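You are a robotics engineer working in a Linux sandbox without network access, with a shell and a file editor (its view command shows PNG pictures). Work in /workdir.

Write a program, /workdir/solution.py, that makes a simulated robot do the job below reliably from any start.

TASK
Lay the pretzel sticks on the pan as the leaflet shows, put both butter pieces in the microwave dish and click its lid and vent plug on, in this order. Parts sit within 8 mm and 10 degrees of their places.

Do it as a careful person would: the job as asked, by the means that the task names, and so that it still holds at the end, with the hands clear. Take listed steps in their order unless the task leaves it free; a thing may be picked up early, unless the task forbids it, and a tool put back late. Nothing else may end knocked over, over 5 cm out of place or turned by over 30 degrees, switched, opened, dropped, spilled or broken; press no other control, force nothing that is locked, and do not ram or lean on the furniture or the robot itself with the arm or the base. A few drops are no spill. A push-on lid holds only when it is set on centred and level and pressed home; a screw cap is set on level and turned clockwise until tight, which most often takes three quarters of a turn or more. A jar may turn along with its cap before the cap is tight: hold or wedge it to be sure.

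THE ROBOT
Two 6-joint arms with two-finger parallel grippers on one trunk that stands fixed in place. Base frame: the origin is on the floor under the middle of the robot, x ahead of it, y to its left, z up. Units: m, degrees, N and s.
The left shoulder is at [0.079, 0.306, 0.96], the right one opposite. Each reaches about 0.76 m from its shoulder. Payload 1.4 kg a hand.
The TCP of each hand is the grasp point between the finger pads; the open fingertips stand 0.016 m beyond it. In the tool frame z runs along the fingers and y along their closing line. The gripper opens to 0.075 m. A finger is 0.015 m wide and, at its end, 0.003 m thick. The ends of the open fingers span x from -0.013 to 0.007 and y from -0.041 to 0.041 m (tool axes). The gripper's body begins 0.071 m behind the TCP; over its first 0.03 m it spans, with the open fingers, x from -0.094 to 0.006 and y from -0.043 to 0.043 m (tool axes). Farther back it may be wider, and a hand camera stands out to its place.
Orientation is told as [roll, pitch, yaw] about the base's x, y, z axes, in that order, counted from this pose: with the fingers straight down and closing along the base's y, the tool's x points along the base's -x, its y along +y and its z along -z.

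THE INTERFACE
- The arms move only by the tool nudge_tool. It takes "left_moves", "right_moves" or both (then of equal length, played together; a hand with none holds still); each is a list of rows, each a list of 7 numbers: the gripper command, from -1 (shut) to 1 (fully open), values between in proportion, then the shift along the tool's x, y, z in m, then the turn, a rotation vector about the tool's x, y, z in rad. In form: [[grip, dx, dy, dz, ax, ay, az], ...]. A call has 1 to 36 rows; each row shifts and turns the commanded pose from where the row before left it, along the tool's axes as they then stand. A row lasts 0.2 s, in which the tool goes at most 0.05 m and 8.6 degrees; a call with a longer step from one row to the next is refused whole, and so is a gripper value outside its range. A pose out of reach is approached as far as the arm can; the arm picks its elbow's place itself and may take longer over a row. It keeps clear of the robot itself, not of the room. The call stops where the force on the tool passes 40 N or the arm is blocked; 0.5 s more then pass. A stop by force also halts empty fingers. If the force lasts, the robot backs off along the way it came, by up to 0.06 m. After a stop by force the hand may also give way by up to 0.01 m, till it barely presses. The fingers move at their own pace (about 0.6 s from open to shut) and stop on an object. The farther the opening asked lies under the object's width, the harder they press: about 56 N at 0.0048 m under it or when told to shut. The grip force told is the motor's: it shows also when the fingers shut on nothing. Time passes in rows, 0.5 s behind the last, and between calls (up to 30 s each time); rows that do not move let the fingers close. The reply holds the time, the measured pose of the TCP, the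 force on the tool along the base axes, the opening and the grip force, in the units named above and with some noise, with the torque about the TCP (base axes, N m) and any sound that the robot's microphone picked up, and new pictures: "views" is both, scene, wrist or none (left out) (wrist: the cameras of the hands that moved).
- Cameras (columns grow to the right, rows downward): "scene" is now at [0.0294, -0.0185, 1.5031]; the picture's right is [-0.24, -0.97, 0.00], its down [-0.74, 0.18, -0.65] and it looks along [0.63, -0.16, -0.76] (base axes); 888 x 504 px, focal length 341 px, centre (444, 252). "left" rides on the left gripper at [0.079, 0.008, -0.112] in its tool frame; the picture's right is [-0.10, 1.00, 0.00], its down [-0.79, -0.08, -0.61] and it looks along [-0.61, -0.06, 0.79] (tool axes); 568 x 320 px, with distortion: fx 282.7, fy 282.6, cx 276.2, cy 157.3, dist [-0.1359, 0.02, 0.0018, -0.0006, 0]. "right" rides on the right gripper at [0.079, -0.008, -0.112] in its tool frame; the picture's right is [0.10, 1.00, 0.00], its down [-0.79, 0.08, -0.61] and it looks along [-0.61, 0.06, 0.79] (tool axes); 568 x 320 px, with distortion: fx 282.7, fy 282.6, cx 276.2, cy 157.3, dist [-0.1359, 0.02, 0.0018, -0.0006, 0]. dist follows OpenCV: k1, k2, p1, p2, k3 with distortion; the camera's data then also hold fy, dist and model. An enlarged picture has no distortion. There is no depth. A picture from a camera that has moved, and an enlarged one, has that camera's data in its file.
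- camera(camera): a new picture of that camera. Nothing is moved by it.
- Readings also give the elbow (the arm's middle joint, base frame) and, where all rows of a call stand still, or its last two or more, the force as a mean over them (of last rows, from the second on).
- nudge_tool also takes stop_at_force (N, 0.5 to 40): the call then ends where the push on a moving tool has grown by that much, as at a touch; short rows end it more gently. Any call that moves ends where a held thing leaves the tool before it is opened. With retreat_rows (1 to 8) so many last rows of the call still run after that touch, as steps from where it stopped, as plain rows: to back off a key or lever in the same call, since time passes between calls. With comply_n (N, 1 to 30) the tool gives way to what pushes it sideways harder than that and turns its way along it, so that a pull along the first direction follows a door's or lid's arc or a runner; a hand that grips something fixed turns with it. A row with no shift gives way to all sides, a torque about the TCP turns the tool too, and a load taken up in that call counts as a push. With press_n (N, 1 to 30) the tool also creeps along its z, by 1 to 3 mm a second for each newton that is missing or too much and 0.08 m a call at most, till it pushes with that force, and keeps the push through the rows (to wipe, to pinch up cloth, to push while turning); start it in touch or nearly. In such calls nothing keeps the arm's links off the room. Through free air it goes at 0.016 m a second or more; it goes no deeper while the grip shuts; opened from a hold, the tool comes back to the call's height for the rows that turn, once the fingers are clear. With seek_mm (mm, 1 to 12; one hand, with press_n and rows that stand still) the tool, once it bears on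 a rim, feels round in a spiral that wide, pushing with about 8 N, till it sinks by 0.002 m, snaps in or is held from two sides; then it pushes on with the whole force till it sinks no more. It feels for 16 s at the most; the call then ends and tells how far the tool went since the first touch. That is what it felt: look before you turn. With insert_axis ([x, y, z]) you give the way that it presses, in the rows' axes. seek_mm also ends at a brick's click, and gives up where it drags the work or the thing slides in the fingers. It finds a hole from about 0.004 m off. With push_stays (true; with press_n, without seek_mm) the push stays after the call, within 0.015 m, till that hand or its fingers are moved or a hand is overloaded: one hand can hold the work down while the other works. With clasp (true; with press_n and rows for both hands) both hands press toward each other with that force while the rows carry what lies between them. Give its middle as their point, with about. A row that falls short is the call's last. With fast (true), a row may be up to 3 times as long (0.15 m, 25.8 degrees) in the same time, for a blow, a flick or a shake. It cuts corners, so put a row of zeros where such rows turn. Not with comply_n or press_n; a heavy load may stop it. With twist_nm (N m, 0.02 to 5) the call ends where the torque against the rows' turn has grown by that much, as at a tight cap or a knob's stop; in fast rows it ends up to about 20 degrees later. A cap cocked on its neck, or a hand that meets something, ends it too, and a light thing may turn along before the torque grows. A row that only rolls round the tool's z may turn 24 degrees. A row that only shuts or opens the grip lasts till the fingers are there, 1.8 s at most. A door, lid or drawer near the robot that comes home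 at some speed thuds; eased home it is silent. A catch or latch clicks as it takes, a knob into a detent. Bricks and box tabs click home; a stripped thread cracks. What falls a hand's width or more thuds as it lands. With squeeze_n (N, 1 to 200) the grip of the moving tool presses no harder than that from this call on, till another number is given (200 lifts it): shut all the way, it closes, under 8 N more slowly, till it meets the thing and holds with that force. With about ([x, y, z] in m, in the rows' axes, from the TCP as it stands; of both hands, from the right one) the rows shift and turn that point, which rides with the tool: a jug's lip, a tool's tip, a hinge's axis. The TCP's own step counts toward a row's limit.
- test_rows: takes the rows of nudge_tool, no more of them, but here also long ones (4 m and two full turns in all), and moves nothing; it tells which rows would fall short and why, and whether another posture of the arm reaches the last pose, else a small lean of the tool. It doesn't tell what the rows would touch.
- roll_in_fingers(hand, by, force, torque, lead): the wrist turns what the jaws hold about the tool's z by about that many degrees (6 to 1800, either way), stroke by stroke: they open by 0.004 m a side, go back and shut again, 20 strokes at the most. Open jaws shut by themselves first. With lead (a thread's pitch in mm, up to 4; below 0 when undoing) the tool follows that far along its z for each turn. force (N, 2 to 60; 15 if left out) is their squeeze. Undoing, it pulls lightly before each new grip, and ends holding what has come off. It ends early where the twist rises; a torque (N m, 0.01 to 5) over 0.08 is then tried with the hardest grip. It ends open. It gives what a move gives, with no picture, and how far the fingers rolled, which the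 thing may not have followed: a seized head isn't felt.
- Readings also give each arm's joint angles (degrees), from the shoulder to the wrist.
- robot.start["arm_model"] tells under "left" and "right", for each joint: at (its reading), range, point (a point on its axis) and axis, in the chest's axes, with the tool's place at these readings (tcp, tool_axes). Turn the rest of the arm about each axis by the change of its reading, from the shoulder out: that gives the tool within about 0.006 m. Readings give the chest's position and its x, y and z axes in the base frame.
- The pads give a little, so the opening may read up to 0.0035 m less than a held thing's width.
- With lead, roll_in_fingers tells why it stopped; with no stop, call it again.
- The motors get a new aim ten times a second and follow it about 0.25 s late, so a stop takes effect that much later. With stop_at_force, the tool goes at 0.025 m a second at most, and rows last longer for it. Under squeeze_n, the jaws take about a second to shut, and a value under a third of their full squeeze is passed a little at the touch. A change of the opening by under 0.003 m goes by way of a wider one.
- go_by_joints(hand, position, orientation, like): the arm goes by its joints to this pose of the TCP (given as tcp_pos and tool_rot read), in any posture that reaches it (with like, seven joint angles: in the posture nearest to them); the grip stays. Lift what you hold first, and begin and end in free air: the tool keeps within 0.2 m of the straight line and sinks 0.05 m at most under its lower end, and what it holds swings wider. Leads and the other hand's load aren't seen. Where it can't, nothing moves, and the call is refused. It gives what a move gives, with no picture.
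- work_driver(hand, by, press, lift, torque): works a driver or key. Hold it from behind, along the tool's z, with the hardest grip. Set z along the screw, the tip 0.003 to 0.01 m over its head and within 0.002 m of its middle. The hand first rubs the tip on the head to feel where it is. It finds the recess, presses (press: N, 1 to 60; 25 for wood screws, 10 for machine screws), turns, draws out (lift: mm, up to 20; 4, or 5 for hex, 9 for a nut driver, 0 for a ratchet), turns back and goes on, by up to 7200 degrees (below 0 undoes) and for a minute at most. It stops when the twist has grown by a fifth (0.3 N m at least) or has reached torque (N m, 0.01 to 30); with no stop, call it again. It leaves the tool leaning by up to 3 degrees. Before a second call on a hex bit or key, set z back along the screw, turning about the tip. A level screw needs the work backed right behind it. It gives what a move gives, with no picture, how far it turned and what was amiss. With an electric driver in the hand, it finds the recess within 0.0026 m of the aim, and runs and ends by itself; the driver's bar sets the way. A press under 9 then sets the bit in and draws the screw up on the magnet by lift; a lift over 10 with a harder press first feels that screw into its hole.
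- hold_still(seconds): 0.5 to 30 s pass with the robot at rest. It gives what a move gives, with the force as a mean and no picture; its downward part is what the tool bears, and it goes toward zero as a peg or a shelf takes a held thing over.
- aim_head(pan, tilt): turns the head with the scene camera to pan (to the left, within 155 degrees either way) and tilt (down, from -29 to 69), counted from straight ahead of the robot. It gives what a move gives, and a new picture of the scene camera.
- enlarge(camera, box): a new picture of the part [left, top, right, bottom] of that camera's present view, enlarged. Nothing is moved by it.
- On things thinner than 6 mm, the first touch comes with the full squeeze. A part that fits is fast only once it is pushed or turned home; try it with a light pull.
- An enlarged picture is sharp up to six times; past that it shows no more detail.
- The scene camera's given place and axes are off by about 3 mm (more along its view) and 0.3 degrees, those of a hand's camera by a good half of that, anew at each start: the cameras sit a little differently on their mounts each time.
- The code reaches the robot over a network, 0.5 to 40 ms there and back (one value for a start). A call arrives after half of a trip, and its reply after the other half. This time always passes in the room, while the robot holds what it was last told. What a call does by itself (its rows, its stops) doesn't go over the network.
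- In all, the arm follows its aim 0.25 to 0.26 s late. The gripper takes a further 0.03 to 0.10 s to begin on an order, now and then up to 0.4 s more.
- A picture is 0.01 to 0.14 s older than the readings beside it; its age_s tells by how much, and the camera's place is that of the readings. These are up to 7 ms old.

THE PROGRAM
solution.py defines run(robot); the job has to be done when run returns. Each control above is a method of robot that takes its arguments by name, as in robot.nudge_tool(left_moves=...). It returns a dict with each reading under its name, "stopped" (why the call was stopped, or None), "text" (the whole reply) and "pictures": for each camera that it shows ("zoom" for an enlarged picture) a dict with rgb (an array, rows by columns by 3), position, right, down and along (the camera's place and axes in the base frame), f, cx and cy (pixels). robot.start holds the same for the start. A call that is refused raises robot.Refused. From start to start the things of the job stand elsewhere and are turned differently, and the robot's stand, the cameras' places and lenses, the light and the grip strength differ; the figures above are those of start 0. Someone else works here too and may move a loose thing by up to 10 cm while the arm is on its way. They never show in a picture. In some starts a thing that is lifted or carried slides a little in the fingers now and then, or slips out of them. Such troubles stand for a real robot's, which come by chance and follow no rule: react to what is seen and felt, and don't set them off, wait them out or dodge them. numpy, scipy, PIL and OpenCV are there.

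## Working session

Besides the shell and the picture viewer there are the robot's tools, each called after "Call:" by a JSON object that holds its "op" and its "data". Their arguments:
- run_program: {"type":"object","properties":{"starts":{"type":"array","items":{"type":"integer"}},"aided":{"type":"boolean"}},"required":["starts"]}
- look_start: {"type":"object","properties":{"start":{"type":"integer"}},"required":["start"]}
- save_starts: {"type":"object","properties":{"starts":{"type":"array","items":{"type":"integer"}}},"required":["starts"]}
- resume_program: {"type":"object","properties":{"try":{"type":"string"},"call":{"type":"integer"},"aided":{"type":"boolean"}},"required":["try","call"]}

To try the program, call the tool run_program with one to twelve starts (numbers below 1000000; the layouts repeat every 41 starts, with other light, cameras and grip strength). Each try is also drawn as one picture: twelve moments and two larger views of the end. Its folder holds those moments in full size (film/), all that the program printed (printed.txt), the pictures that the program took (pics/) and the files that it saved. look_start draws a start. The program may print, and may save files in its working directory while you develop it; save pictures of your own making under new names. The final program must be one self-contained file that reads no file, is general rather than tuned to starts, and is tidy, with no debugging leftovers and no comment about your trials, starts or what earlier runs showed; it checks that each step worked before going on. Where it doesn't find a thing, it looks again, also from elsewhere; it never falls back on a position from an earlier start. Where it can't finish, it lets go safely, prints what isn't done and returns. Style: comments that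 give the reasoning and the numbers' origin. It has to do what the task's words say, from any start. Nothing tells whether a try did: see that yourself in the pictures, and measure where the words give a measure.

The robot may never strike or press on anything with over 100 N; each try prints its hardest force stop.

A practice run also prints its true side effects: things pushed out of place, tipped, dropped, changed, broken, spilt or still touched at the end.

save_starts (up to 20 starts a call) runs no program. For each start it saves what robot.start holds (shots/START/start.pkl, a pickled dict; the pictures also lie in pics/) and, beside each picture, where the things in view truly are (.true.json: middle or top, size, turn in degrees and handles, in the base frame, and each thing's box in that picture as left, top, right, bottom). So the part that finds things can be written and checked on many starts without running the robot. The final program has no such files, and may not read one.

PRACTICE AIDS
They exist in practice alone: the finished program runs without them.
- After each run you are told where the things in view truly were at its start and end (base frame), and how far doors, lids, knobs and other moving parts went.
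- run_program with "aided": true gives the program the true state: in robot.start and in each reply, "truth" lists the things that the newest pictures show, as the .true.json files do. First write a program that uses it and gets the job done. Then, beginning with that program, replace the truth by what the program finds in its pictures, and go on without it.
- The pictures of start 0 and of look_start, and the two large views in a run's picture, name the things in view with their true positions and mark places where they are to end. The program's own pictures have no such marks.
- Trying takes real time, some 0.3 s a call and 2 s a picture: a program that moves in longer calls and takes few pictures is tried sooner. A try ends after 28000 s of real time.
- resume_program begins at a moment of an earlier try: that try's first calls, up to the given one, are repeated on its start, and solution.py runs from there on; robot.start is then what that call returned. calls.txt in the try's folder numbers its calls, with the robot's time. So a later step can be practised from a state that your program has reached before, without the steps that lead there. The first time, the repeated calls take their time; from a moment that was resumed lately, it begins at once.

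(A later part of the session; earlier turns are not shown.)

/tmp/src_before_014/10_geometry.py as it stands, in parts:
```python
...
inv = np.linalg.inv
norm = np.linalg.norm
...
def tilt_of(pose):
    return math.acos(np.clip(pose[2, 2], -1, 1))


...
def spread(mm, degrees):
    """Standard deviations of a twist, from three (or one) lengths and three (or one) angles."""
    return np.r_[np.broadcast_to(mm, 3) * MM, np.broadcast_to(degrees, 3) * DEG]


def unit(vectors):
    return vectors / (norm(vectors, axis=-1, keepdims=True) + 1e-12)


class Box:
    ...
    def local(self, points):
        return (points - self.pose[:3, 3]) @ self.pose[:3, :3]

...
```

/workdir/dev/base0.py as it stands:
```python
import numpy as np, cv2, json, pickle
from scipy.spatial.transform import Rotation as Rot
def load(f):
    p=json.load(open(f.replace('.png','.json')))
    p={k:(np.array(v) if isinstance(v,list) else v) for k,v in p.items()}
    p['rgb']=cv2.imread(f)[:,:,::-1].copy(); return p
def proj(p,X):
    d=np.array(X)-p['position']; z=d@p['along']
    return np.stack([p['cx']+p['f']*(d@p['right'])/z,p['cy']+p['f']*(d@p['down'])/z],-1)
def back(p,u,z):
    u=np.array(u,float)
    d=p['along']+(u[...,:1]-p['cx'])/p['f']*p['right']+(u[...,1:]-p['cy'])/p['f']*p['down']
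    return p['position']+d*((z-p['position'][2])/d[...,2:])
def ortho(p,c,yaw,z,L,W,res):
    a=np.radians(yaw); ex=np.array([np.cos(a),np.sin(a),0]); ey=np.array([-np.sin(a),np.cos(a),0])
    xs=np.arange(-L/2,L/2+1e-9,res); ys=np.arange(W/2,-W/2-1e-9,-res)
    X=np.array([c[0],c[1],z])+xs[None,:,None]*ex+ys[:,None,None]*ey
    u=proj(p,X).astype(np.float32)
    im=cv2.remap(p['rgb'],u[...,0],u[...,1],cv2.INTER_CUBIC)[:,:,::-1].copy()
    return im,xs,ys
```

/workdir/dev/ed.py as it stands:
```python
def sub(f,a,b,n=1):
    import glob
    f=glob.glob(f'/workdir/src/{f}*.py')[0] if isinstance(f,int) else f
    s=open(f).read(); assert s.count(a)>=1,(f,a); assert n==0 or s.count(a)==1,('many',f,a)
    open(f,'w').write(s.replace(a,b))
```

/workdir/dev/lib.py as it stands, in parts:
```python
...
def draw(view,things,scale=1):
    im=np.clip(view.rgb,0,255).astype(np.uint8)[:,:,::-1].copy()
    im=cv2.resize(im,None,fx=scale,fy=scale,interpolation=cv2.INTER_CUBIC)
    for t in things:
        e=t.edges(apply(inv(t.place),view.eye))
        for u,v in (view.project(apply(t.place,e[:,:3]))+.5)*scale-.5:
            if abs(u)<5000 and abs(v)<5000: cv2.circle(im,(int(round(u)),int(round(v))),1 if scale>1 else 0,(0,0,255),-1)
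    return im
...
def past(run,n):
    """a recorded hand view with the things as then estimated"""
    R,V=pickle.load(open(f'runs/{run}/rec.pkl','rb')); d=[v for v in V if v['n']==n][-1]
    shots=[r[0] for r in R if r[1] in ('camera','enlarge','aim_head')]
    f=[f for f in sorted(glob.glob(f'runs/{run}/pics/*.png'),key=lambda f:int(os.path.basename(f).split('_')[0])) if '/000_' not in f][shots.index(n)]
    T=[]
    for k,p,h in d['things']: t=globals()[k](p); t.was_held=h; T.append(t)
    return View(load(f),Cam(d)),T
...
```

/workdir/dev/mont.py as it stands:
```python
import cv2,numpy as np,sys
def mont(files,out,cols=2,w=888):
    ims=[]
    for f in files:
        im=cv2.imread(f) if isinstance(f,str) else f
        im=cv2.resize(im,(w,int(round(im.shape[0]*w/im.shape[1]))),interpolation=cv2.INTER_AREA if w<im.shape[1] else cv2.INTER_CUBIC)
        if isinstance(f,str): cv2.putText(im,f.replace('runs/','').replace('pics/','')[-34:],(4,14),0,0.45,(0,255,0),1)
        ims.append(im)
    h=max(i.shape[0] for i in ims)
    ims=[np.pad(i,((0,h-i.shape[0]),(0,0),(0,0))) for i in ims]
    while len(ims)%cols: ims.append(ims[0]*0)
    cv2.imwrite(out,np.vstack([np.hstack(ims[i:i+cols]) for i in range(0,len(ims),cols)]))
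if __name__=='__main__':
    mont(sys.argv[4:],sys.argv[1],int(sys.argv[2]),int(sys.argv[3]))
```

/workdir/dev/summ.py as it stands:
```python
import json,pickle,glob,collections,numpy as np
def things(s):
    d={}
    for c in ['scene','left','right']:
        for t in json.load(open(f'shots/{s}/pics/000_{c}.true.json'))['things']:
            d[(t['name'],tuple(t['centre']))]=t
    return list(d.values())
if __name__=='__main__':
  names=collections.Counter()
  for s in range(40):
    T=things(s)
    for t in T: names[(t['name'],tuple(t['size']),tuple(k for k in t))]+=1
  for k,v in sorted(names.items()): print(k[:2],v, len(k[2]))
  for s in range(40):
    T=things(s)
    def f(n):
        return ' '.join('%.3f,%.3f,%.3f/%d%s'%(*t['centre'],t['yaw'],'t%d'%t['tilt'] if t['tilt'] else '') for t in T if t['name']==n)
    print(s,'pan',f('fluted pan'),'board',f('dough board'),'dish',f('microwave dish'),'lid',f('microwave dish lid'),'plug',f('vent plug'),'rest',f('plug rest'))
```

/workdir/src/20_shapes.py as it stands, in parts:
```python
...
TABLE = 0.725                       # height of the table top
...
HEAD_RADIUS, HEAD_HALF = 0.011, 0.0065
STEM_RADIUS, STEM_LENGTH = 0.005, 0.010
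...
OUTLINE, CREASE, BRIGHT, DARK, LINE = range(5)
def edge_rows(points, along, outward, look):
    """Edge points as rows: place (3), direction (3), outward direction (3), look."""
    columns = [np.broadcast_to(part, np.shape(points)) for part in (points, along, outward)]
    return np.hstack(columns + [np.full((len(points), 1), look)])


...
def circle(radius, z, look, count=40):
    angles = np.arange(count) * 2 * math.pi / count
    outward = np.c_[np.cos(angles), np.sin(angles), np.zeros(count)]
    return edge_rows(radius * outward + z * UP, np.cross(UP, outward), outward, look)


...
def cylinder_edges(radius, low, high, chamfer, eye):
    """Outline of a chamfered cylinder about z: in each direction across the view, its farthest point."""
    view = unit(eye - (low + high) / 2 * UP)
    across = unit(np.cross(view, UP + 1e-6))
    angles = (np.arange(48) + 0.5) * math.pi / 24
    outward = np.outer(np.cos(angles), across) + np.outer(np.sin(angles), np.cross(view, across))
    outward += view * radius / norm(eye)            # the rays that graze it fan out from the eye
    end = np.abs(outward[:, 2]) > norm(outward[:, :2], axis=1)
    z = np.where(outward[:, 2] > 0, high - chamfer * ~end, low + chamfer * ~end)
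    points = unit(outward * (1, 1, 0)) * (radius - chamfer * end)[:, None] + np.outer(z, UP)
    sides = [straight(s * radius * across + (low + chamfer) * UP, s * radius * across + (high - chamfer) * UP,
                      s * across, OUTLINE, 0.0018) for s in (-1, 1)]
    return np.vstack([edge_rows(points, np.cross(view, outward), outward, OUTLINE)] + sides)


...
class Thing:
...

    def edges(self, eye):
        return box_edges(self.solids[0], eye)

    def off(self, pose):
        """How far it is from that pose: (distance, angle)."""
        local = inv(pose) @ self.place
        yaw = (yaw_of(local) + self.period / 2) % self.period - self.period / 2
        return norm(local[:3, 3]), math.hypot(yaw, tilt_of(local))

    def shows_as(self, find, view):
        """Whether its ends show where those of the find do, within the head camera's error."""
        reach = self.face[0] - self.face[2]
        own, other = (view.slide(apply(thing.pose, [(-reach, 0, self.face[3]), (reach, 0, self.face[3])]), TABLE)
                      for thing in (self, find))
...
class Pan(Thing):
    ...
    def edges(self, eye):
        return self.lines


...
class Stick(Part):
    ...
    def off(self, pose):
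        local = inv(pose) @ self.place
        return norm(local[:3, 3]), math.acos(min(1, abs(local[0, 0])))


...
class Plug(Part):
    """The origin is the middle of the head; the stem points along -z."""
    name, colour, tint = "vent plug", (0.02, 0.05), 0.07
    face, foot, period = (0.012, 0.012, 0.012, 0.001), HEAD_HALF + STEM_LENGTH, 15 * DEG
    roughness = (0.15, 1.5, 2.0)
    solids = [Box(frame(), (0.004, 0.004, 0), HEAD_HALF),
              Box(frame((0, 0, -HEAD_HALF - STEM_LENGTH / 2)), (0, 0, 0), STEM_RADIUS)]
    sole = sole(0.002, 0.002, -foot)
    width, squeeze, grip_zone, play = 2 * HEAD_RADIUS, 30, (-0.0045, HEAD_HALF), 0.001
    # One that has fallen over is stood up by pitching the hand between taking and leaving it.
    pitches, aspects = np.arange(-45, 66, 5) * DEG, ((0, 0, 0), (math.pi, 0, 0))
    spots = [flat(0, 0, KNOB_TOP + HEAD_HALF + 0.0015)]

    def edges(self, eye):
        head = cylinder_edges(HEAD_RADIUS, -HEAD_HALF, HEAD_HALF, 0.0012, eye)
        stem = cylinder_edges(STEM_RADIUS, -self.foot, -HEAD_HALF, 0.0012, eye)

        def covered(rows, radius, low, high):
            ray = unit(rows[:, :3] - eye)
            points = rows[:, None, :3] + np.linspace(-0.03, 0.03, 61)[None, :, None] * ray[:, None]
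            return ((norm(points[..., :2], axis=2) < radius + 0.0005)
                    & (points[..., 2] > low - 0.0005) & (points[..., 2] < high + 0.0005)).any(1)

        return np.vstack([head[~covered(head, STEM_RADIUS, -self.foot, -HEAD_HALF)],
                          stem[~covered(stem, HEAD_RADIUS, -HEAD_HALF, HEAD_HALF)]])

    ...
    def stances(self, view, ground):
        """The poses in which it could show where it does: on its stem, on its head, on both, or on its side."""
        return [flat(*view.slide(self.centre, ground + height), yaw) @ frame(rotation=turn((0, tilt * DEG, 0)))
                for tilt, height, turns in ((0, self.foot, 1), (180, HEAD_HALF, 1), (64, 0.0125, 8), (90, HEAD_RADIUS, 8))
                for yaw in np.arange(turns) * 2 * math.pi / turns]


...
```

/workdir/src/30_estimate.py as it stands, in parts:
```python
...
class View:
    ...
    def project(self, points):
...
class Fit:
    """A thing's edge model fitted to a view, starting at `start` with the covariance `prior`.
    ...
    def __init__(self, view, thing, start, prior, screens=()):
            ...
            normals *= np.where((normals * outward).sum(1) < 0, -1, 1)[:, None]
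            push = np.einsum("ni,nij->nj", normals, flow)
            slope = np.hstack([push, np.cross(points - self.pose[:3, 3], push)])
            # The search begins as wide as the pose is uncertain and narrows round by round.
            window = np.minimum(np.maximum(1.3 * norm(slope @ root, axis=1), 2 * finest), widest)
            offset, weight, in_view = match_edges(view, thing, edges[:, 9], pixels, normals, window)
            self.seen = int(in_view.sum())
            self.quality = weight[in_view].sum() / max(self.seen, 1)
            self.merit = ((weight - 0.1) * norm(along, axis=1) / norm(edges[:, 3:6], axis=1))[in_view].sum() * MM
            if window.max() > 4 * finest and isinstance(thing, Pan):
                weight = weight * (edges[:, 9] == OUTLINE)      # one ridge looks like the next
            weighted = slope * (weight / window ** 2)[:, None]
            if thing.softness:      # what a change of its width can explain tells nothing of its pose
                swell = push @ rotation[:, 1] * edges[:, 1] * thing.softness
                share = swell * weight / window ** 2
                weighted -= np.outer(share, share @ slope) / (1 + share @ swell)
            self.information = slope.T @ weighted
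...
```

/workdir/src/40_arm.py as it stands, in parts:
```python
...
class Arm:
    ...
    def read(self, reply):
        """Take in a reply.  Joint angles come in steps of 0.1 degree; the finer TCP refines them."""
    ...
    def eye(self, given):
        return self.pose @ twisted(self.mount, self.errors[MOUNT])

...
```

View /tmp/a.png

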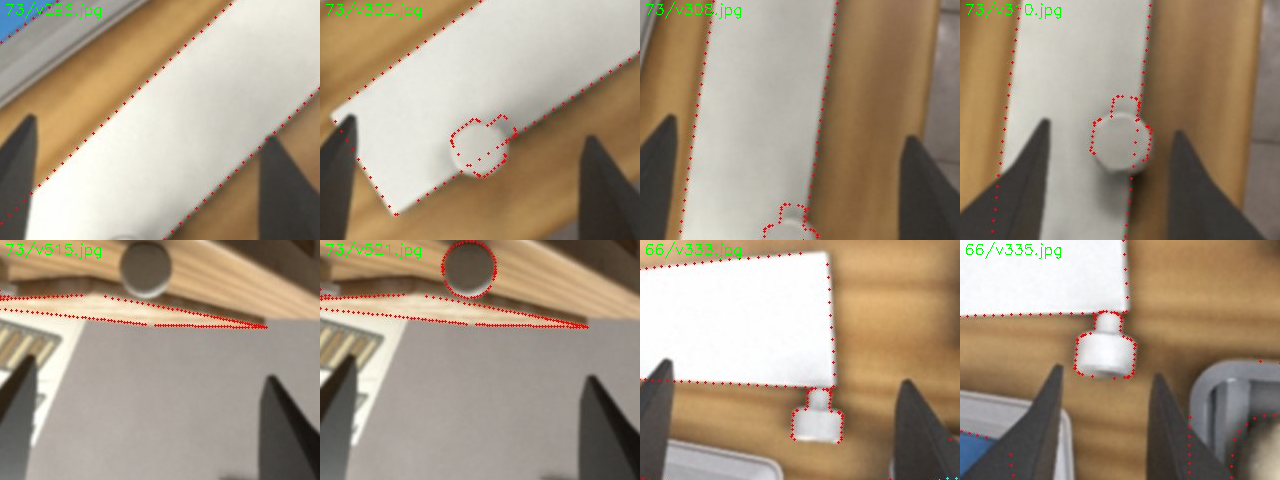

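```bash
cd /workdir && cat src/50_survey.py; sed -n 83,112p src/20_shapes.py; grep -n "def circle" -A6 src/20_shapes.py
```

```text
# ---------------------------------------------------------------------------------------------
# Finding the things with the head camera
# ---------------------------------------------------------------------------------------------

WOOD = (0.25, 0.41)                 # the table's colour
TABLE_DEPTH, TABLE_WIDTH = 0.47, 1.04   # of the part that this job uses, from the front left corner
FAINT, CLEAR = 0.03, 0.09           # scores of finds: things in full view get 0.07 to 0.8, clutter up to 0.07


def blur(image, sigma):
    return cv2.GaussianBlur(np.asarray(image, np.float32), (0, 0), sigma)


def level_grid(xs, ys):
    return np.stack(np.meshgrid(xs, ys, [TABLE], indexing="ij"), -1)[:, :, 0]


def find_corner(view):
    """(x, y) of the table's front left corner: where the wood ends towards the robot and to the left."""
    xs, ys = np.arange(0.1, 0.9, 0.002), np.arange(-0.3, 0.9, 0.002)
    rgb = np.nan_to_num(view.sample(view.rgb, view.project(level_grid(xs, ys))))
    wood = likeness(rgb, WOOD, 0.15) > 0.5
    rows = np.flatnonzero(wood[:, ys < 0.3].mean(1) > 0.5)
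    if not len(rows):
        raise Setback("the table is not to be seen")
    # The top's front face shows too, for about 1 cm; it is darker than the top.
    strip = slice(rows[0], rows[0] + 14)
    front = rows[0] + 2 + np.diff(np.median(tones(rgb[strip])[:, ys < 0.3, 0], axis=1))[1:].argmax()
    columns = np.flatnonzero(wood[front:front + 30].mean(0) > 0.3)
    return np.array([xs[front], ys[columns[-1]]])


def specks(view):
    """Density of small dark spots: where brightness curves upward in every direction."""
    (xx, xy), (_, yy) = map(np.gradient, np.gradient(np.log(view.rgb.sum(2) + 24)))
    return blur((xx + yy) / 2 - np.hypot((xx - yy) / 2, xy) > 0.02, 3)


class Chart:
    """The table as from above: a view of its left half and one of its right, resampled on its plane."""
    step = 0.002

    def __init__(self, views, corner):
        self.views, self.corner = views, corner
        self.points = level_grid(corner[0] + np.arange(-0.04, TABLE_DEPTH, self.step),
                                 corner[1] + np.arange(-TABLE_WIDTH, 0.04, self.step))
        left, right = (view.sample(np.dstack([view.rgb, specks(view)]), view.project(self.points))
                       for view in self.views)
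        layers = np.nan_to_num(np.where(np.isfinite(left), left, right))
        tone, self.rgb, self.specks = tones(layers[..., :3]), blur(layers[..., :3], 0.7), np.minimum(layers[..., 3] / 0.05, 1)
        # The wood is the measure of the camera's colour cast and of the uneven light.
        camera = views[0].camera
        if isinstance(camera, Head):
            camera.cast = np.median(tone[likeness(self.rgb, WOOD, 0.08) > 0.5][:, 1:], axis=0) - WOOD
        wood = self.like(WOOD, 0.04) + 1e-4
        self.light = tone[..., 0] - blur(tone[..., 0] * wood, 0.07 / self.step) / blur(wood, 0.07 / self.step)
        # Edges by their direction, as twice its angle, so that clutter averages out.
        slopes = np.gradient(tone * (1, 2, 2), axis=(0, 1))
        doubled = ((slopes[0] + 1j * slopes[1]) ** 2).sum(2)
        self.edges = np.complex64(doubled / (np.abs(doubled) + 0.05 ** 2))
        self.open = np.ones(wood.shape, np.float32)     # where no part has been found yet
        self.leaflets = self.find_leaflets()
        self.bare = self.open.copy()                    # where nothing at all has

    def like(self, colour, tint):
        return likeness(self.rgb, self.views[0].camera.cast + colour, tint)

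    def find_leaflets(self):
        """Boxes for the cards that stand at the back, leaning away by 15 degrees or more."""
        paper = (self.like((0.01, 0.03), 0.07) > 0.5) & (self.points[..., 0] > self.corner[0] + 0.3)
        boxes = []
        for outline in cv2.findContours(np.uint8(paper), cv2.RETR_EXTERNAL, cv2.CHAIN_APPROX_NONE)[0]:
            hull = cv2.convexHull(outline)
            if cv2.contourArea(hull) * self.step ** 2 < 0.01 or hull[..., 1].max() < len(paper) - 9:
                continue
            cv2.fillConvexPoly(self.open, hull, 0)
            corners = [self.points[row, column] for column, row in cv2.approxPolyDP(hull, 3, True)[:, 0]]
            sides = [(a, b) for a, b in zip(corners, np.roll(corners, 1, 0)) if abs(a[1] - b[1]) > 0.12]
            if sides:
                a, b = sorted(min(sides, key=lambda side: side[0][0] + side[1][0]), key=lambda end: end[1])
                foot = flat(*(a + b) / 2, math.atan2(a[0] - b[0], b[1] - a[1]))
                card = Box.between((0, -norm(b - a) / 2, 0), (0.1, norm(b - a) / 2, 0.28))
                boxes.append(card.at(foot @ frame(rotation=turn((0, 15 * DEG, 0)))))
        return boxes

    def view_of(self, point):
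        return self.views[int(point[1] < self.corner[1] - TABLE_WIDTH / 2)]

    def cells(self, points):
        """Where points show on the chart, as (column, row)."""
        return (self.views[0].slide(points, TABLE) - self.points[0, 0])[:, 1::-1] / self.step

    def surface(self, kind):
        """How much each cell looks like the kind's surface, 0 to 1."""
        own = self.like(kind.colour, kind.tint)
        if kind in (Plug, ButterBoard, SaltedStick):
            own *= np.clip(self.light / 0.3, 0, 1)      # brighter than the wood, unlike the pan
        if kind is RyeStick:
            own *= 1.5 * self.specks                    # its colour is nearly the wood's
        if kind is ButterBoard:
            own = np.maximum(own, 0.7 * self.like(Butter.colour, Butter.tint))
        if kind is Plug:                                # even on white, it stands out from its shadow
            disc = cv2.getStructuringElement(cv2.MORPH_ELLIPSE, (15, 15))
            own *= np.minimum(cv2.morphologyEx(blur(self.light, 0.7), cv2.MORPH_TOPHAT, disc) / 0.12, 1)
        return own if issubclass(kind, Part) else own * self.bare

    def leads(self, kind, surface):
        """Likely places of the kind's top face, by its surface and outline: (score, point on the table, yaw)."""
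        half_x, half_y, radius, height = kind.face
        above = self.views[0].eye[2] - TABLE
        step = self.step * (above - kind.foot - height) / above
        size = [fft.next_fast_len(n + int(half_x / step)) for n in surface.shape]
        reach = int(math.hypot(half_x, half_y) / step) + 4
        ticks = np.arange(-reach, reach + 1) * step
        plane = level_grid(ticks, ticks)
        spectra = fft.fft2(self.edges, size), fft.fft2(surface * self.open, size)
        # Parts lie any way round; the pan, dish and boards stand roughly along the table.
        turns = (0, math.pi) if issubclass(kind, Part) else (60 * DEG, 120 * DEG)
        yaws, scores = np.arange(*turns, 0.008 / half_x) if half_x > radius else [0.0], []
        for yaw in yaws:
            distance = Box(flat(0, 0, 0, yaw), (half_x - radius, half_y - radius, 9), radius).distance(plane)
            slopes = np.gradient(distance / step)
            ring, inside = np.exp(-0.5 * (distance / 0.002) ** 2), distance < -0.002
            kernels = ring * (slopes[0] - 1j * slopes[1]) ** 2 / ring.sum(), inside / inside.sum()
            outline, filled = (fft.ifft2(spectrum * fft.fft2(np.complex64(kernel), size)).real
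                               for spectrum, kernel in zip(spectra, kernels))
            scores.append(np.roll(outline * filled, (-reach, -reach), (0, 1))[:surface.shape[0], :surface.shape[1]])
        best, which = np.max(scores, 0), np.argmax(scores, 0)
        peaks = np.argwhere(best == cv2.dilate(best, np.ones((9, 9))))
        peaks = sorted(map(tuple, peaks), key=lambda peak: -best[peak])[:3 + 2 * kind.count]
        return [(best[peak], self.points[peak], yaws[which[peak]]) for peak in peaks if best[peak] > best.max() / 4]

    def lay(self, kind, point, height, yaw, supports):
        """The resting pose in which the point at that height over the thing's origin shows at `point`."""
        view = self.view_of(point)
        if not issubclass(kind, Part):
            return flat(*view.slide(point, TABLE + kind.foot + height)[:2], TABLE + kind.foot, yaw)
        # Most likely it lies on the table, a board or the floor of the pan or dish ...
        floors, z = [box for box in supports if min(box.half[:2]) > 0.015 and box.top < TABLE + 0.015], TABLE
        for _ in range(3):
            pose = resting(kind, *view.slide(point, z + height)[:2], yaw, floors)
            z = pose[2, 3]
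        core = apply(pose, sole(kind.face[0] - 0.005, kind.face[1] - 0.005, -kind.foot / 2))
        if np.all(ground_under(core, supports) < core[:, 2]):
            return pose
        # ... but if something is in its way there, it lies on that: go down the line of sight.
        z = TABLE + 0.1
        while True:
            pose = resting(kind, *view.slide(point, z + height)[:2], yaw, supports)
            if pose[2, 3] > z - 0.0005:
                return pose
            z = max(pose[2, 3], z - 0.008)

    def claim(self, thing):
        """Keep later finds from making use of what this thing explains."""
        view = self.view_of(thing.centre)
        cells = self.cells(apply(thing.pose, thing.edges(apply(inv(thing.pose), view.eye))[:, :3]))
        hull, line = cv2.convexHull(np.int32(np.round(cells))), np.zeros(self.open.shape, np.uint8)
        cv2.fillConvexPoly(self.open if isinstance(thing, Part) else self.bare, hull, 0)
        if isinstance(thing, ButterBoard):              # its white corners would pass for the plug
            self.edges[cv2.polylines(line, [hull], True, 1, 3) > 0] = 0

    def share(self, thing, surface):
        """How much of the thing's top looks like it and isn't claimed by another."""
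        half_x, half_y, _, height = thing.face
        top = Box(flat(*thing.centre + height * UP, yaw_of(thing.pose)), (half_x - 0.005, half_y - 0.006, 0)).grid(half_y / 3)
        return np.nan_to_num(View.sample(surface * self.open, self.cells(top)[None])).mean()

    def find(self, kind, count, supports, lost=()):
        """Up to so many things of a kind, best first: (score, thing)."""
        surface, guesses, found = self.surface(kind), [], []
        for score, point, yaw in self.leads(kind, surface):
            thing, view = kind(self.lay(kind, point, kind.face[3], yaw, supports)), self.view_of(point)
            for _ in range(2):
                fit = Fit(view, thing, thing.pose, np.diag(spread((3, 3, 0), (0, 0, 3)) ** 2))
                thing.pose = self.lay(kind, fit.pose[:3, 3], 0, yaw_of(fit.pose), supports)
            if kind is Plug and fit.quality < 0.6:
                fits = [Fit(view, thing, pose, np.diag(spread((2, 2, 0), (0, 0, 15)) ** 2))
                        for pose in thing.stances(view, ground_under(thing.centre[None], supports)[0])]
                fits[0].quality *= 1.15     # from above, standing and upturned look alike; standing is likelier
                fit = max(fits, key=lambda fit: fit.quality)
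                thing.pose = fit.pose
            if kind is Dish:
                thing.pose = max((thing.pose, thing.pose @ flat(0, 0, 0, math.pi)), key=self.divider_shows)
            # If a hand has looked for it here in vain, it is either clutter or hard to make out.
            doubts = sum(isinstance(old, kind) and old.shows_as(thing, view) for old in lost)
            thing.least_quality *= 0.75 ** doubts
            guesses.append((math.sqrt(score) * fit.quality * 0.6 ** doubts, thing))
        while guesses and len(found) < count:
            scores = [score * self.share(thing, surface) for score, thing in guesses]
            if max(scores) < FAINT:
                break
            found.append((max(scores), guesses.pop(np.argmax(scores))[1]))
            self.claim(found[-1][1])
        return found

    def divider_shows(self, pose):
        """How much brighter than its surroundings the place of the dish's white divider is."""
        before, on, after = (View.sample(self.light, self.cells(apply(pose, sole(0, 0.01, 0.008) + (DIVIDER + x, 0, 0)))[None]).mean()
                             for x in (-0.008, 0, 0.008))
        return on - max(before, after)


def merge(known, finds, view):
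    """The things of one kind, from those known before and the new finds.

    One that hasn't moved keeps its finer estimate.  One that isn't found is taken to be hidden
    where it was, unless a clear find elsewhere accounts for it.
    """
    left, kept, new = list(known), [], []
    for score, find in finds:
        same = [old for old in left if old.shows_as(find, view)][:1]
        left = [old for old in left if old not in same]
        kept += same
        new += [] if same else [(score, find)]
    others = sorted(new + [(CLEAR, old) for old in left], key=lambda entry: -entry[0])
    return kept + [thing for _, thing in others]


def supports_among(things, world):
    return world.fixed[1:2] + [box for thing in things if not isinstance(thing, (Stick, Butter)) for box in thing.boxes()]


def admit(world, thing, view):
    """Start estimating a new find.  Its height and tilt are sure, unless it lies at the edge of something."""
    supports = [box for other in world.things if other is not thing for box in other.boxes()]
    around = apply(thing.pose, sole(thing.face[0], thing.face[1] - 0.005, 0))
    unsure = isinstance(thing, Part) and np.ptp(ground_under(around, supports)) > 0
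    world.enter(thing, spread((8, 8, 2), (3, 3, 5)) if unsure else spread((8, 8, 0.3), (0.2, 0.2, 5)))
    world.observe(view, thing, 0.1)


def survey(world, head):
    """Find everything anew."""
    head.wide.refresh()
    world.corner = find_corner(head.wide)
    chart = Chart([head.zoom(apply(flat(*world.corner, TABLE), [(x, y, 0) for x in (-0.04, TABLE_DEPTH) for y in ys]))
                   for ys in ((0.04, -0.66), (-0.34, -TABLE_WIDTH))], world.corner)
    world.fixed = furniture(world.corner) + chart.leaflets
    dishes = [thing for thing in world.lost + world.things if isinstance(thing, Dish)]
    held, found = [thing for thing in world.things if thing.holder], []
    for kind in world.kinds:
        known = [thing for thing in world.all(kind) if thing not in held]
        count = kind.count - sum(isinstance(thing, kind) for thing in held)
        if count:
            found += merge(known, chart.find(kind, count, supports_among(found, world), world.lost), head.wide)[:count]
    for thing in world.things:
        if thing not in found + held:
            world.forget(thing)
    world.things = found + held
    for thing in found:
        if thing not in world.slots:
            # By now butter may hide the divider, but a dish that was shifted hasn't been turned round.
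            if isinstance(thing, Dish) and dishes and thing.pose[:3, 0] @ dishes[0].pose[:3, 0] < 0:
                thing.pose = thing.pose @ flat(0, 0, 0, math.pi)
            admit(world, thing, chart.view_of(thing.centre))


def spot_missing(world, view, kind):
    """Look in a hand's view for one more thing of a kind.  Tells whether there is one."""
    chart = Chart([view, view], world.corner)
    for thing in world.things:
        chart.claim(thing)
    for score, thing in chart.find(kind, 1, supports_among(world.things, world)):
        if score > CLEAR:
            world.things.append(thing)
            admit(world, thing, view)
            return True
    return False
class Thing:
    """A thing with its estimated pose; x runs along its long side.

    colour: (log R/G, log G/B) with the pan's grey as zero; tint: how far that varies over it.
    face: its top as a rounded rectangle: half length, half width, corner radius, z.
    foot: how far its origin lies above what it rests on.
    period: the turn about z after which it looks and serves the same.
    roughness: how far a fitted pose may be off because the edge model is not exact, in
    mm across the view, mm along the view and degrees.  softness: by what share its width may be off.
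    least_quality: of a fit that shows it to be there.
    """
    name, count, solids = "", 1, ()
    colour, tint = (0.0, 0.0), 0.06
    foot, period = 0.0, math.pi
    roughness, softness, least_quality = (0.15, 0.3, 0.12), 0.0, 0.3

    def __init__(self, pose):
        self.pose = pose            # in the base frame, or in the tool frame while held
        self.holder = None

    @property
    def place(self):
        return self.pose if self.holder is None else self.holder.pose @ self.pose

    @property
    def centre(self):
        return self.place[:3, 3]

    def boxes(self):
        place = self.place
42:def circle(radius, z, look, count=40):
43-    angles = np.arange(count) * 2 * math.pi / count
44-    outward = np.c_[np.cos(angles), np.sin(angles), np.zeros(count)]
45-    return edge_rows(radius * outward + z * UP, np.cross(UP, outward), outward, look)
46-
47-
48-def box_edges(box, eye, step=0.004, creases=True):
```

```bash
cd /workdir && cat > dev/t5.py <<'E'
exec(open('/workdir/dev/lib.py').read())
if not os.path.exists('/tmp/plugset.pkl') or '-n' in sys.argv:
    S=[]
    for run in sorted(glob.glob('runs/02*_start*')+glob.glob('runs/01[56]*')):
        if not os.path.exists(run+'/rec.pkl'): continue
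        R,V=pickle.load(open(run+'/rec.pkl','rb')); rep={r[0]:r[3] for r in R}; last=None; mine=[]
        for v in V[::-1]:
            P=[t for t in v['things'] if t[0]=='Plug']; T=[t for t in rep[v['n']].get('truth',[]) if t['name']=='vent plug']
            if P and not P[0][2]: last=P[0][1]
            if (P and P[0][2]) or not T or last is None: continue
            if norm(last[:3,3]-v['eye'][:3,3])<.24 and norm(last[:3,3]-T[0]['centre'])<.02 and last[2,3]<.78: mine.append((run[5:],v['n'],last,T[0]['tilt'],T[0]['centre'][2]))
        S+=mine[-7:] if run[-2:]=='73' else mine[:3]
    pickle.dump(S,open('/tmp/plugset.pkl','wb'))
S=pickle.load(open('/tmp/plugset.pkl','rb')); ims=[]
for run,n,pose,tilt,z in S:
    view,T=past(run,n); p=Plug(pose); ground=TABLE+.006*(z>.74)
    prior=np.diag(spread((3,3,2),(2,2,15))**2)
    fits=[Fit(view,p,s,prior) for s in p.stances(view,ground)]
    if fits[0].seen<30: continue
    g=[fits[0],fits[1],max(fits[2:10],key=lambda f:f.merit),max(fits[10:],key=lambda f:f.merit)]
    print(run[:3],run[9:],n,'t%d'%tilt,*['%.0f/%.2f'%(f.merit,f.quality) for f in g],'->',(0,180,64,90)[np.argmax([f.merit for f in g])],end=' | ' if len(ims)%2==0 else '\n')
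    p.pose=max(g,key=lambda f:f.merit).pose; u,v=np.int32(view.project(p.centre)*3); im=cv2.copyMakeBorder(draw(view,[p],3),90,90,90,90,0); ims.append(im[v:v+180,u:u+180])
mont([i for i in ims if i.shape[:2]==(180,180)],'/tmp/a.png',8,160)
E
python dev/t5.py
```

```text
015 55 253 t0 50/0.72 12/0.21 46/0.68 43/0.62 -> 0 | 015 55 243 t0 67/0.64 31/0.32 54/0.58 54/0.52 -> 0
015 55 241 t0 48/0.58 26/0.34 38/0.40 42/0.52 -> 0 | 015 71 375 t0 66/0.74 49/0.54 60/0.75 57/0.55 -> 0
015 71 368 t0 68/0.80 51/0.55 62/0.77 58/0.62 -> 0 | 015 71 366 t0 53/0.73 44/0.56 44/0.40 48/0.65 -> 0
016 55 251 t0 44/0.45 11/0.19 40/0.41 38/0.47 -> 0 | 016 55 249 t0 45/0.48 15/0.23 39/0.40 39/0.48 -> 0
016 55 237 t0 41/0.46 22/0.29 39/0.57 39/0.48 -> 0 | 020 44 434 t0 53/0.73 41/0.50 48/0.65 47/0.50 -> 0
020 44 432 t0 35/0.51 21/0.32 31/0.38 35/0.48 -> 0 | 020 44 385 t0 -5/0.05 -8/0.01 -3/0.07 -5/0.01 -> 64
020 45 319 t0 41/0.57 23/0.31 29/0.31 39/0.39 -> 0 | 020 45 317 t0 22/0.37 19/0.30 21/0.36 28/0.42 -> 90
020 45 311 t0 13/0.26 10/0.20 15/0.31 14/0.27 -> 64 | 020 55 230 t0 62/0.60 27/0.29 53/0.60 51/0.51 -> 0
020 55 223 t0 67/0.64 29/0.31 54/0.61 55/0.56 -> 0 | 020 66 335 t64 20/0.35 23/0.43 92/0.75 82/0.68 -> 64
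020 66 333 t64 12/0.26 17/0.38 85/0.80 66/0.69 -> 64 | 020 69 324 t0 65/0.82 46/0.55 57/0.74 47/0.50 -> 0
020 69 322 t0 50/0.71 38/0.51 40/0.69 44/0.61 -> 0 | 020 8 293 t0 53/0.72 49/0.55 56/0.70 51/0.57 -> 64
020 8 291 t0 35/0.66 39/0.60 40/0.70 42/0.57 -> 90 | 
```

```bash
cd /workdir && python - <<'E'
exec(open('dev/ed.py').read())
sub('dev/t5.py',"S+=mine[-7:] if run[-2:]=='73' else mine[:3]","S+=[m for m in mine if 290<m[1]<516] if run[-2:]=='73' else mine[:2+(run[-2:]=='45')]")
sub(20,"""s * across, OUTLINE, 0.0018) for s in (-1, 1)]
    return np.vstack([edge_rows(points, np.cross(view, outward), outward, OUTLINE)] + sides)""","""s * across, CREASE, 0.0018) for s in (-1, 1)]
    return np.vstack([edge_rows(points, np.cross(view, outward), outward, CREASE)] + sides)""")
sub(20,"""        return np.vstack([head[~covered(head, STEM_RADIUS, -self.foot, -HEAD_HALF)],
""","""        rim = circle(HEAD_RADIUS - 0.0006, math.copysign(HEAD_HALF - 0.0006, eye[2]), CREASE)
        head = np.vstack([head, rim[rim[:, 6:9] @ unit(eye - rim[:, :3]) > 0.25]])
        return np.vstack([head[~covered(head, STEM_RADIUS, -self.foot, -HEAD_HALF)],
""")
E
sed -n 16,20p src/20_shapes.py; python dev/t5.py -n
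```

```text
# How an edge shows: where the thing's own colour ends, as any step, as a step down or up in
# brightness going outward, or as a thin bright line.
OUTLINE, CREASE, BRIGHT, DARK, LINE = range(5)
Traceback (most recent call last):
  File "/workdir/dev/t5.py", line 18, in <module>
    fits=[Fit(view,p,s,prior) for s in p.stances(view,ground)]
          ~~~^^^^^^^^^^^^^^^^
  File "/workdir/src/30_estimate.py", line 126, in __init__
    edges = thing.edges(apply(inv(self.pose), view.eye))
  File "/workdir/src/20_shapes.py", line 327, in edges
    head = np.vstack([head, rim[rim[:, 6:9] @ unit(eye - rim[:, :3]) > 0.25]])
                                ~~~~~~~~~~~~^~~~~~~~~~~~~~~~~~~~~~~~
ValueError: matmul: Input operand 1 has a mismatch in its core dimension 0, with gufunc signature (n?,k),(k,m?)->(n?,m?) (size 40 is different from 3)
```

View /tmp/a.png

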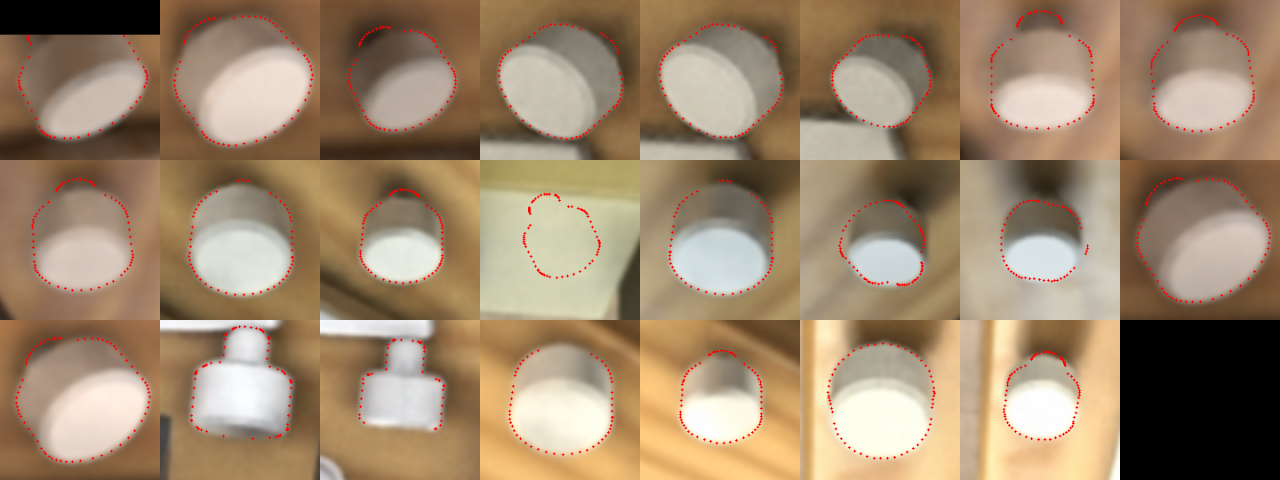

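```bash
cd /workdir && python - <<'E'
exec(open('dev/ed.py').read())
sub(20,"rim[rim[:, 6:9] @ unit(eye - rim[:, :3]) > 0.25]","rim[rim[:, 6:9] @ unit(eye) > 0.3]")
E
python dev/t5.py -n
```

```text
015 55 253 t0 87/0.93 61/0.56 70/0.77 57/0.61 -> 0 | 015 55 243 t0 100/0.89 71/0.52 106/0.64 81/0.50 -> 64
015 71 375 t0 86/0.86 74/0.62 79/0.55 82/0.48 -> 0 | 015 71 368 t0 87/0.88 76/0.63 91/0.62 77/0.52 -> 64
016 55 251 t0 103/0.79 57/0.49 90/0.68 60/0.48 -> 0 | 016 55 249 t0 88/0.79 53/0.47 73/0.56 64/0.61 -> 0
020 44 434 t0 80/0.91 75/0.68 87/0.60 75/0.55 -> 64 | 020 44 432 t0 67/0.82 61/0.65 78/0.69 61/0.49 -> 64
020 45 319 t0 75/0.90 70/0.65 89/0.54 71/0.54 -> 64 | 020 45 317 t0 63/0.77 50/0.57 58/0.47 51/0.56 -> 0
020 45 311 t0 60/0.70 50/0.57 62/0.58 51/0.60 -> 64 | 020 55 230 t0 103/0.85 73/0.54 113/0.70 88/0.68 -> 64
020 66 335 t64 31/0.45 34/0.49 110/0.77 99/0.69 -> 64 | 020 66 333 t64 27/0.43 25/0.43 103/0.83 71/0.61 -> 64
020 69 324 t0 80/0.95 72/0.66 81/0.57 63/0.46 -> 64 | 020 69 322 t0 72/0.92 55/0.61 71/0.64 57/0.57 -> 0
020 73 515 t90 65/0.47 71/0.61 62/0.46 68/0.56 -> 180 | 020 73 509 t90 75/0.45 46/0.35 97/0.64 96/0.89 -> 64
020 73 310 t0 44/0.63 52/0.73 58/0.47 63/0.45 -> 90 | 020 73 308 t0 44/0.72 37/0.62 56/0.48 58/0.47 -> 90
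020 73 302 t0 54/0.77 49/0.78 60/0.52 61/0.50 -> 90 | 020 73 296 t0 37/0.84 31/0.75 54/0.58 48/0.46 -> 64
020 8 293 t0 78/0.92 79/0.71 83/0.51 75/0.53 -> 64 | 020 8 291 t0 57/0.92 69/0.84 69/0.57 60/0.59 -> 180
```

View /tmp/a.png

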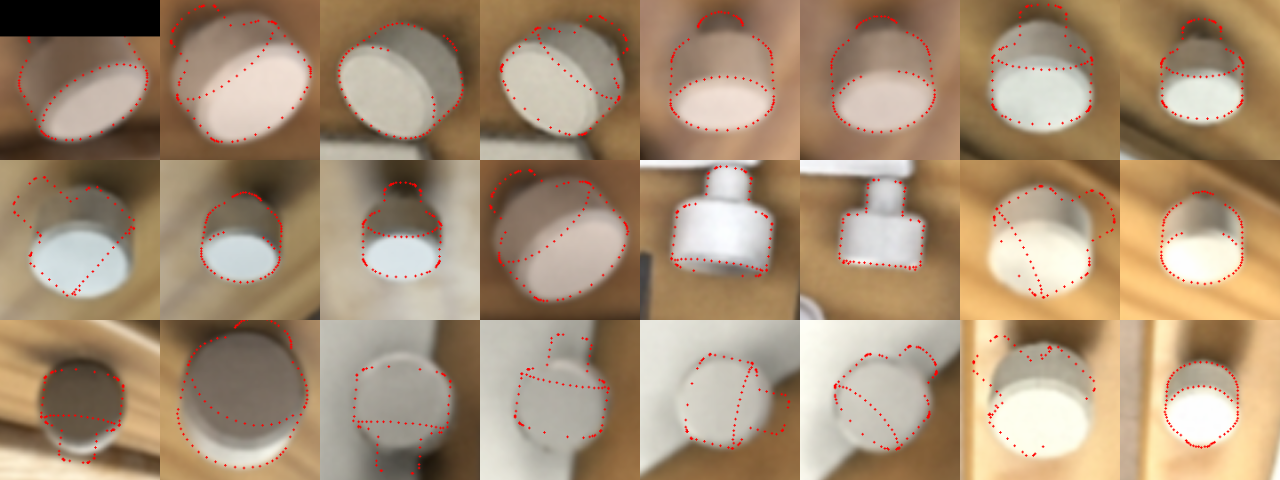

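```bash
cd /workdir && python - <<'E'
exec(open('dev/ed.py').read())
s=open('src/20_shapes.py').read()
a=s.index("    def edges(self, eye):\n        head = cylinder_edges"); b=s.index("    def off(self, pose):\n        local = inv(pose) @ self.place\n        return norm(local[:3, 3]), tilt_of(local)")
s=s[:a]+'''    def edges(self, eye):
        """Its white sides take on the colour of what is near, so any step counts as an edge."""
        def hidden(rows, radius, low, high):
            points = rows[:, None, :3] + np.arange(0.001, 0.03, 0.001)[:, None] * unit(eye - rows[:, :3])[:, None]
            return ((norm(points[..., :2], axis=2) < radius + 0.0005) & (points[..., 2] > low) & (points[..., 2] < high)).any(1)

        head, stem = (HEAD_RADIUS, -HEAD_HALF, HEAD_HALF), (STEM_RADIUS, -self.foot, -HEAD_HALF)
        rim = circle(HEAD_RADIUS - 0.0006, math.copysign(HEAD_HALF - 0.0006, eye[2]), CREASE)
        upper = np.vstack([cylinder_edges(*head, 0.0012, eye), rim[rim[:, 6:9] @ unit(eye) > 0.3]])
        lower = cylinder_edges(*stem, 0.0012, eye)
        return np.vstack([upper[~hidden(upper, *stem)], lower[~hidden(lower, *head)]])

'''+s[b:]
open('src/20_shapes.py','w').write(s)
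sub(20,"    least_quality: of a fit that shows it to be there.\n","    least_quality: of a fit that shows it to be there.  chance: how well its edges match where it isn't.\n")
sub(20,"roughness, softness, least_quality = (0.15, 0.3, 0.12), 0.0, 0.3","roughness, softness, least_quality, chance = (0.15, 0.3, 0.12), 0.0, 0.3, 0.1")
sub(20,"    roughness = (0.15, 1.5, 2.0)\n","    roughness, least_quality, chance = (0.15, 1.5, 2.0), 0.5, 0.42\n")
sub(30,"((weight - 0.1) *","((weight - thing.chance) *")
E
python dev/t5.py; cat dev/t2.py | head -40; wc -w /tmp/set.txt
```

```text
015 55 253 t0 54/0.92 -6/0.40 22/0.67 15/0.55 -> 0 | 015 55 243 t0 72/0.87 -9/0.38 39/0.57 39/0.70 -> 0
015 71 375 t0 65/0.87 7/0.46 36/0.77 31/0.64 -> 0 | 015 71 368 t0 68/0.91 11/0.48 35/0.77 32/0.65 -> 0
016 55 251 t0 61/0.79 -16/0.34 24/0.53 12/0.51 -> 0 | 016 55 249 t0 56/0.79 -15/0.35 30/0.64 24/0.63 -> 0
020 44 434 t0 60/0.92 10/0.48 36/0.58 33/0.68 -> 0 | 020 44 432 t0 46/0.84 8/0.48 27/0.71 28/0.72 -> 0
020 45 319 t0 57/0.90 5/0.45 30/0.70 21/0.59 -> 0 | 020 45 317 t0 34/0.74 -1/0.42 28/0.82 24/0.70 -> 0
020 45 311 t0 32/0.68 -1/0.42 30/0.85 26/0.72 -> 0 | 020 55 230 t0 71/0.86 -7/0.39 42/0.59 41/0.74 -> 0
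020 66 335 t64 3/0.46 9/0.47 59/0.76 43/0.62 -> 64 | 020 66 333 t64 -5/0.38 4/0.43 61/0.79 28/0.57 -> 64
020 69 324 t0 63/0.96 9/0.47 36/0.76 24/0.61 -> 0 | 020 69 322 t0 49/0.87 3/0.45 28/0.71 37/0.65 -> 0
020 73 515 t90 9/0.48 15/0.50 36/0.89 39/0.94 -> 90 | 020 73 509 t90 -4/0.39 -18/0.35 44/0.81 57/0.89 -> 90
020 73 310 t0 17/0.63 -1/0.42 14/0.50 -4/0.40 -> 0 | 020 73 308 t0 23/0.72 -0/0.40 13/0.53 3/0.43 -> 0
020 73 302 t0 30/0.77 -4/0.41 13/0.50 5/0.45 -> 0 | 020 73 296 t0 21/0.84 3/0.46 17/0.56 13/0.57 -> 0
020 8 293 t0 61/0.93 14/0.49 37/0.76 27/0.62 -> 0 | 020 8 291 t0 44/0.93 22/0.57 29/0.81 24/0.66 -> 0
"""offline check of the finder on recorded surveys: t2.py [-a] run..."""
exec(open('/workdir/dev/lib.py').read())
def surveys(run):
    if os.path.exists(f'{run}/survey.pkl'):
        log=pickle.load(open(f'{run}/survey.pkl','rb')); yield 0,lambda:log,[t for r in log[1:] for t in r['truth']]; return
    if not os.path.exists(f'{run}/rec.pkl'): return
    R,V=pickle.load(open(f'{run}/rec.pkl','rb'))
    shots=[r for r in R if r[1] in ('camera','enlarge','aim_head')]
    files=[f for f in sorted(glob.glob(f'{run}/pics/*.png'),key=lambda f:int(os.path.basename(f).split('_')[0])) if '/000_' not in f]
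    if len(files)!=len(shots): return
    head=[f for f,r in zip(files,shots) if r[1]=='aim_head'][0]
    Z=[(f,r) for f,r in zip(files,shots) if r[1]=='enlarge' and r[2]['camera']=='scene']
    for a,b in zip(Z[::2],Z[1::2]):
        yield b[1][0],(lambda a=a,b=b:[None,{'pictures':{'scene':load(head)}}]+[{'pictures':{'zoom':load(x[0])}} for x in (a,b)]),a[1][3].get('truth',[])+b[1][3].get('truth',[])
def chart_of(log):
    w=World(); h=Head(FakeRobot(log),w); h.aim(0,58); w.corner=find_corner(h.wide)
    ch=Chart([h.zoom(np.zeros((1,3))+.5) for _ in range(2)],w.corner); w.fixed=furniture(w.corner)+ch.leaflets
    return w,h,ch
def check(log,T,kinds=None):
    w,h,ch=chart_of(log); T=list({(t['name'],tuple(t['centre'])):t for t in T}.values()); found=[]; out=[]
    for kind in w.kinds:
        keep=ch.open.copy(),ch.bare.copy(),ch.edges.copy(); sup=supports_among(found,w)
        new=ch.find(kind,kind.count+1,sup); tr=[x for x in T if KINDS.get(x['name']) is kind]
        ch.open,ch.bare,ch.edges=keep
        good=[];bad=[]
        for i,(s,t) in enumerate(new):
            m=[x for x in tr if norm((x['centre']-t.centre)[:2])<.022]
            if m: tr.remove(m[0]); good.append(s)
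            else: bad.append(s)
            if i<kind.count: found.append(t); ch.claim(t)
        if issubclass(kind,Part) or tr:
            lo=0 if tr else min(good,default=1); hi=max(bad,default=0)
            out.append((kind.__name__,lo,hi))
    return out,ch,found
if __name__=='__main__':
  every='-a' in sys.argv
  for run in [a for a in sys.argv[1:] if a!='-a']:
    for n,log,T in surveys(run):
        out,ch,found=check(log(),T)
        print(run[5:],n,' '.join('%s %.0f/%.0f%s'%(k[:2],lo*100,hi*100,'!!' if lo<1.5*hi or lo<CLEAR else '') for k,lo,hi in out),flush=True)
27 /tmp/set.txt
```

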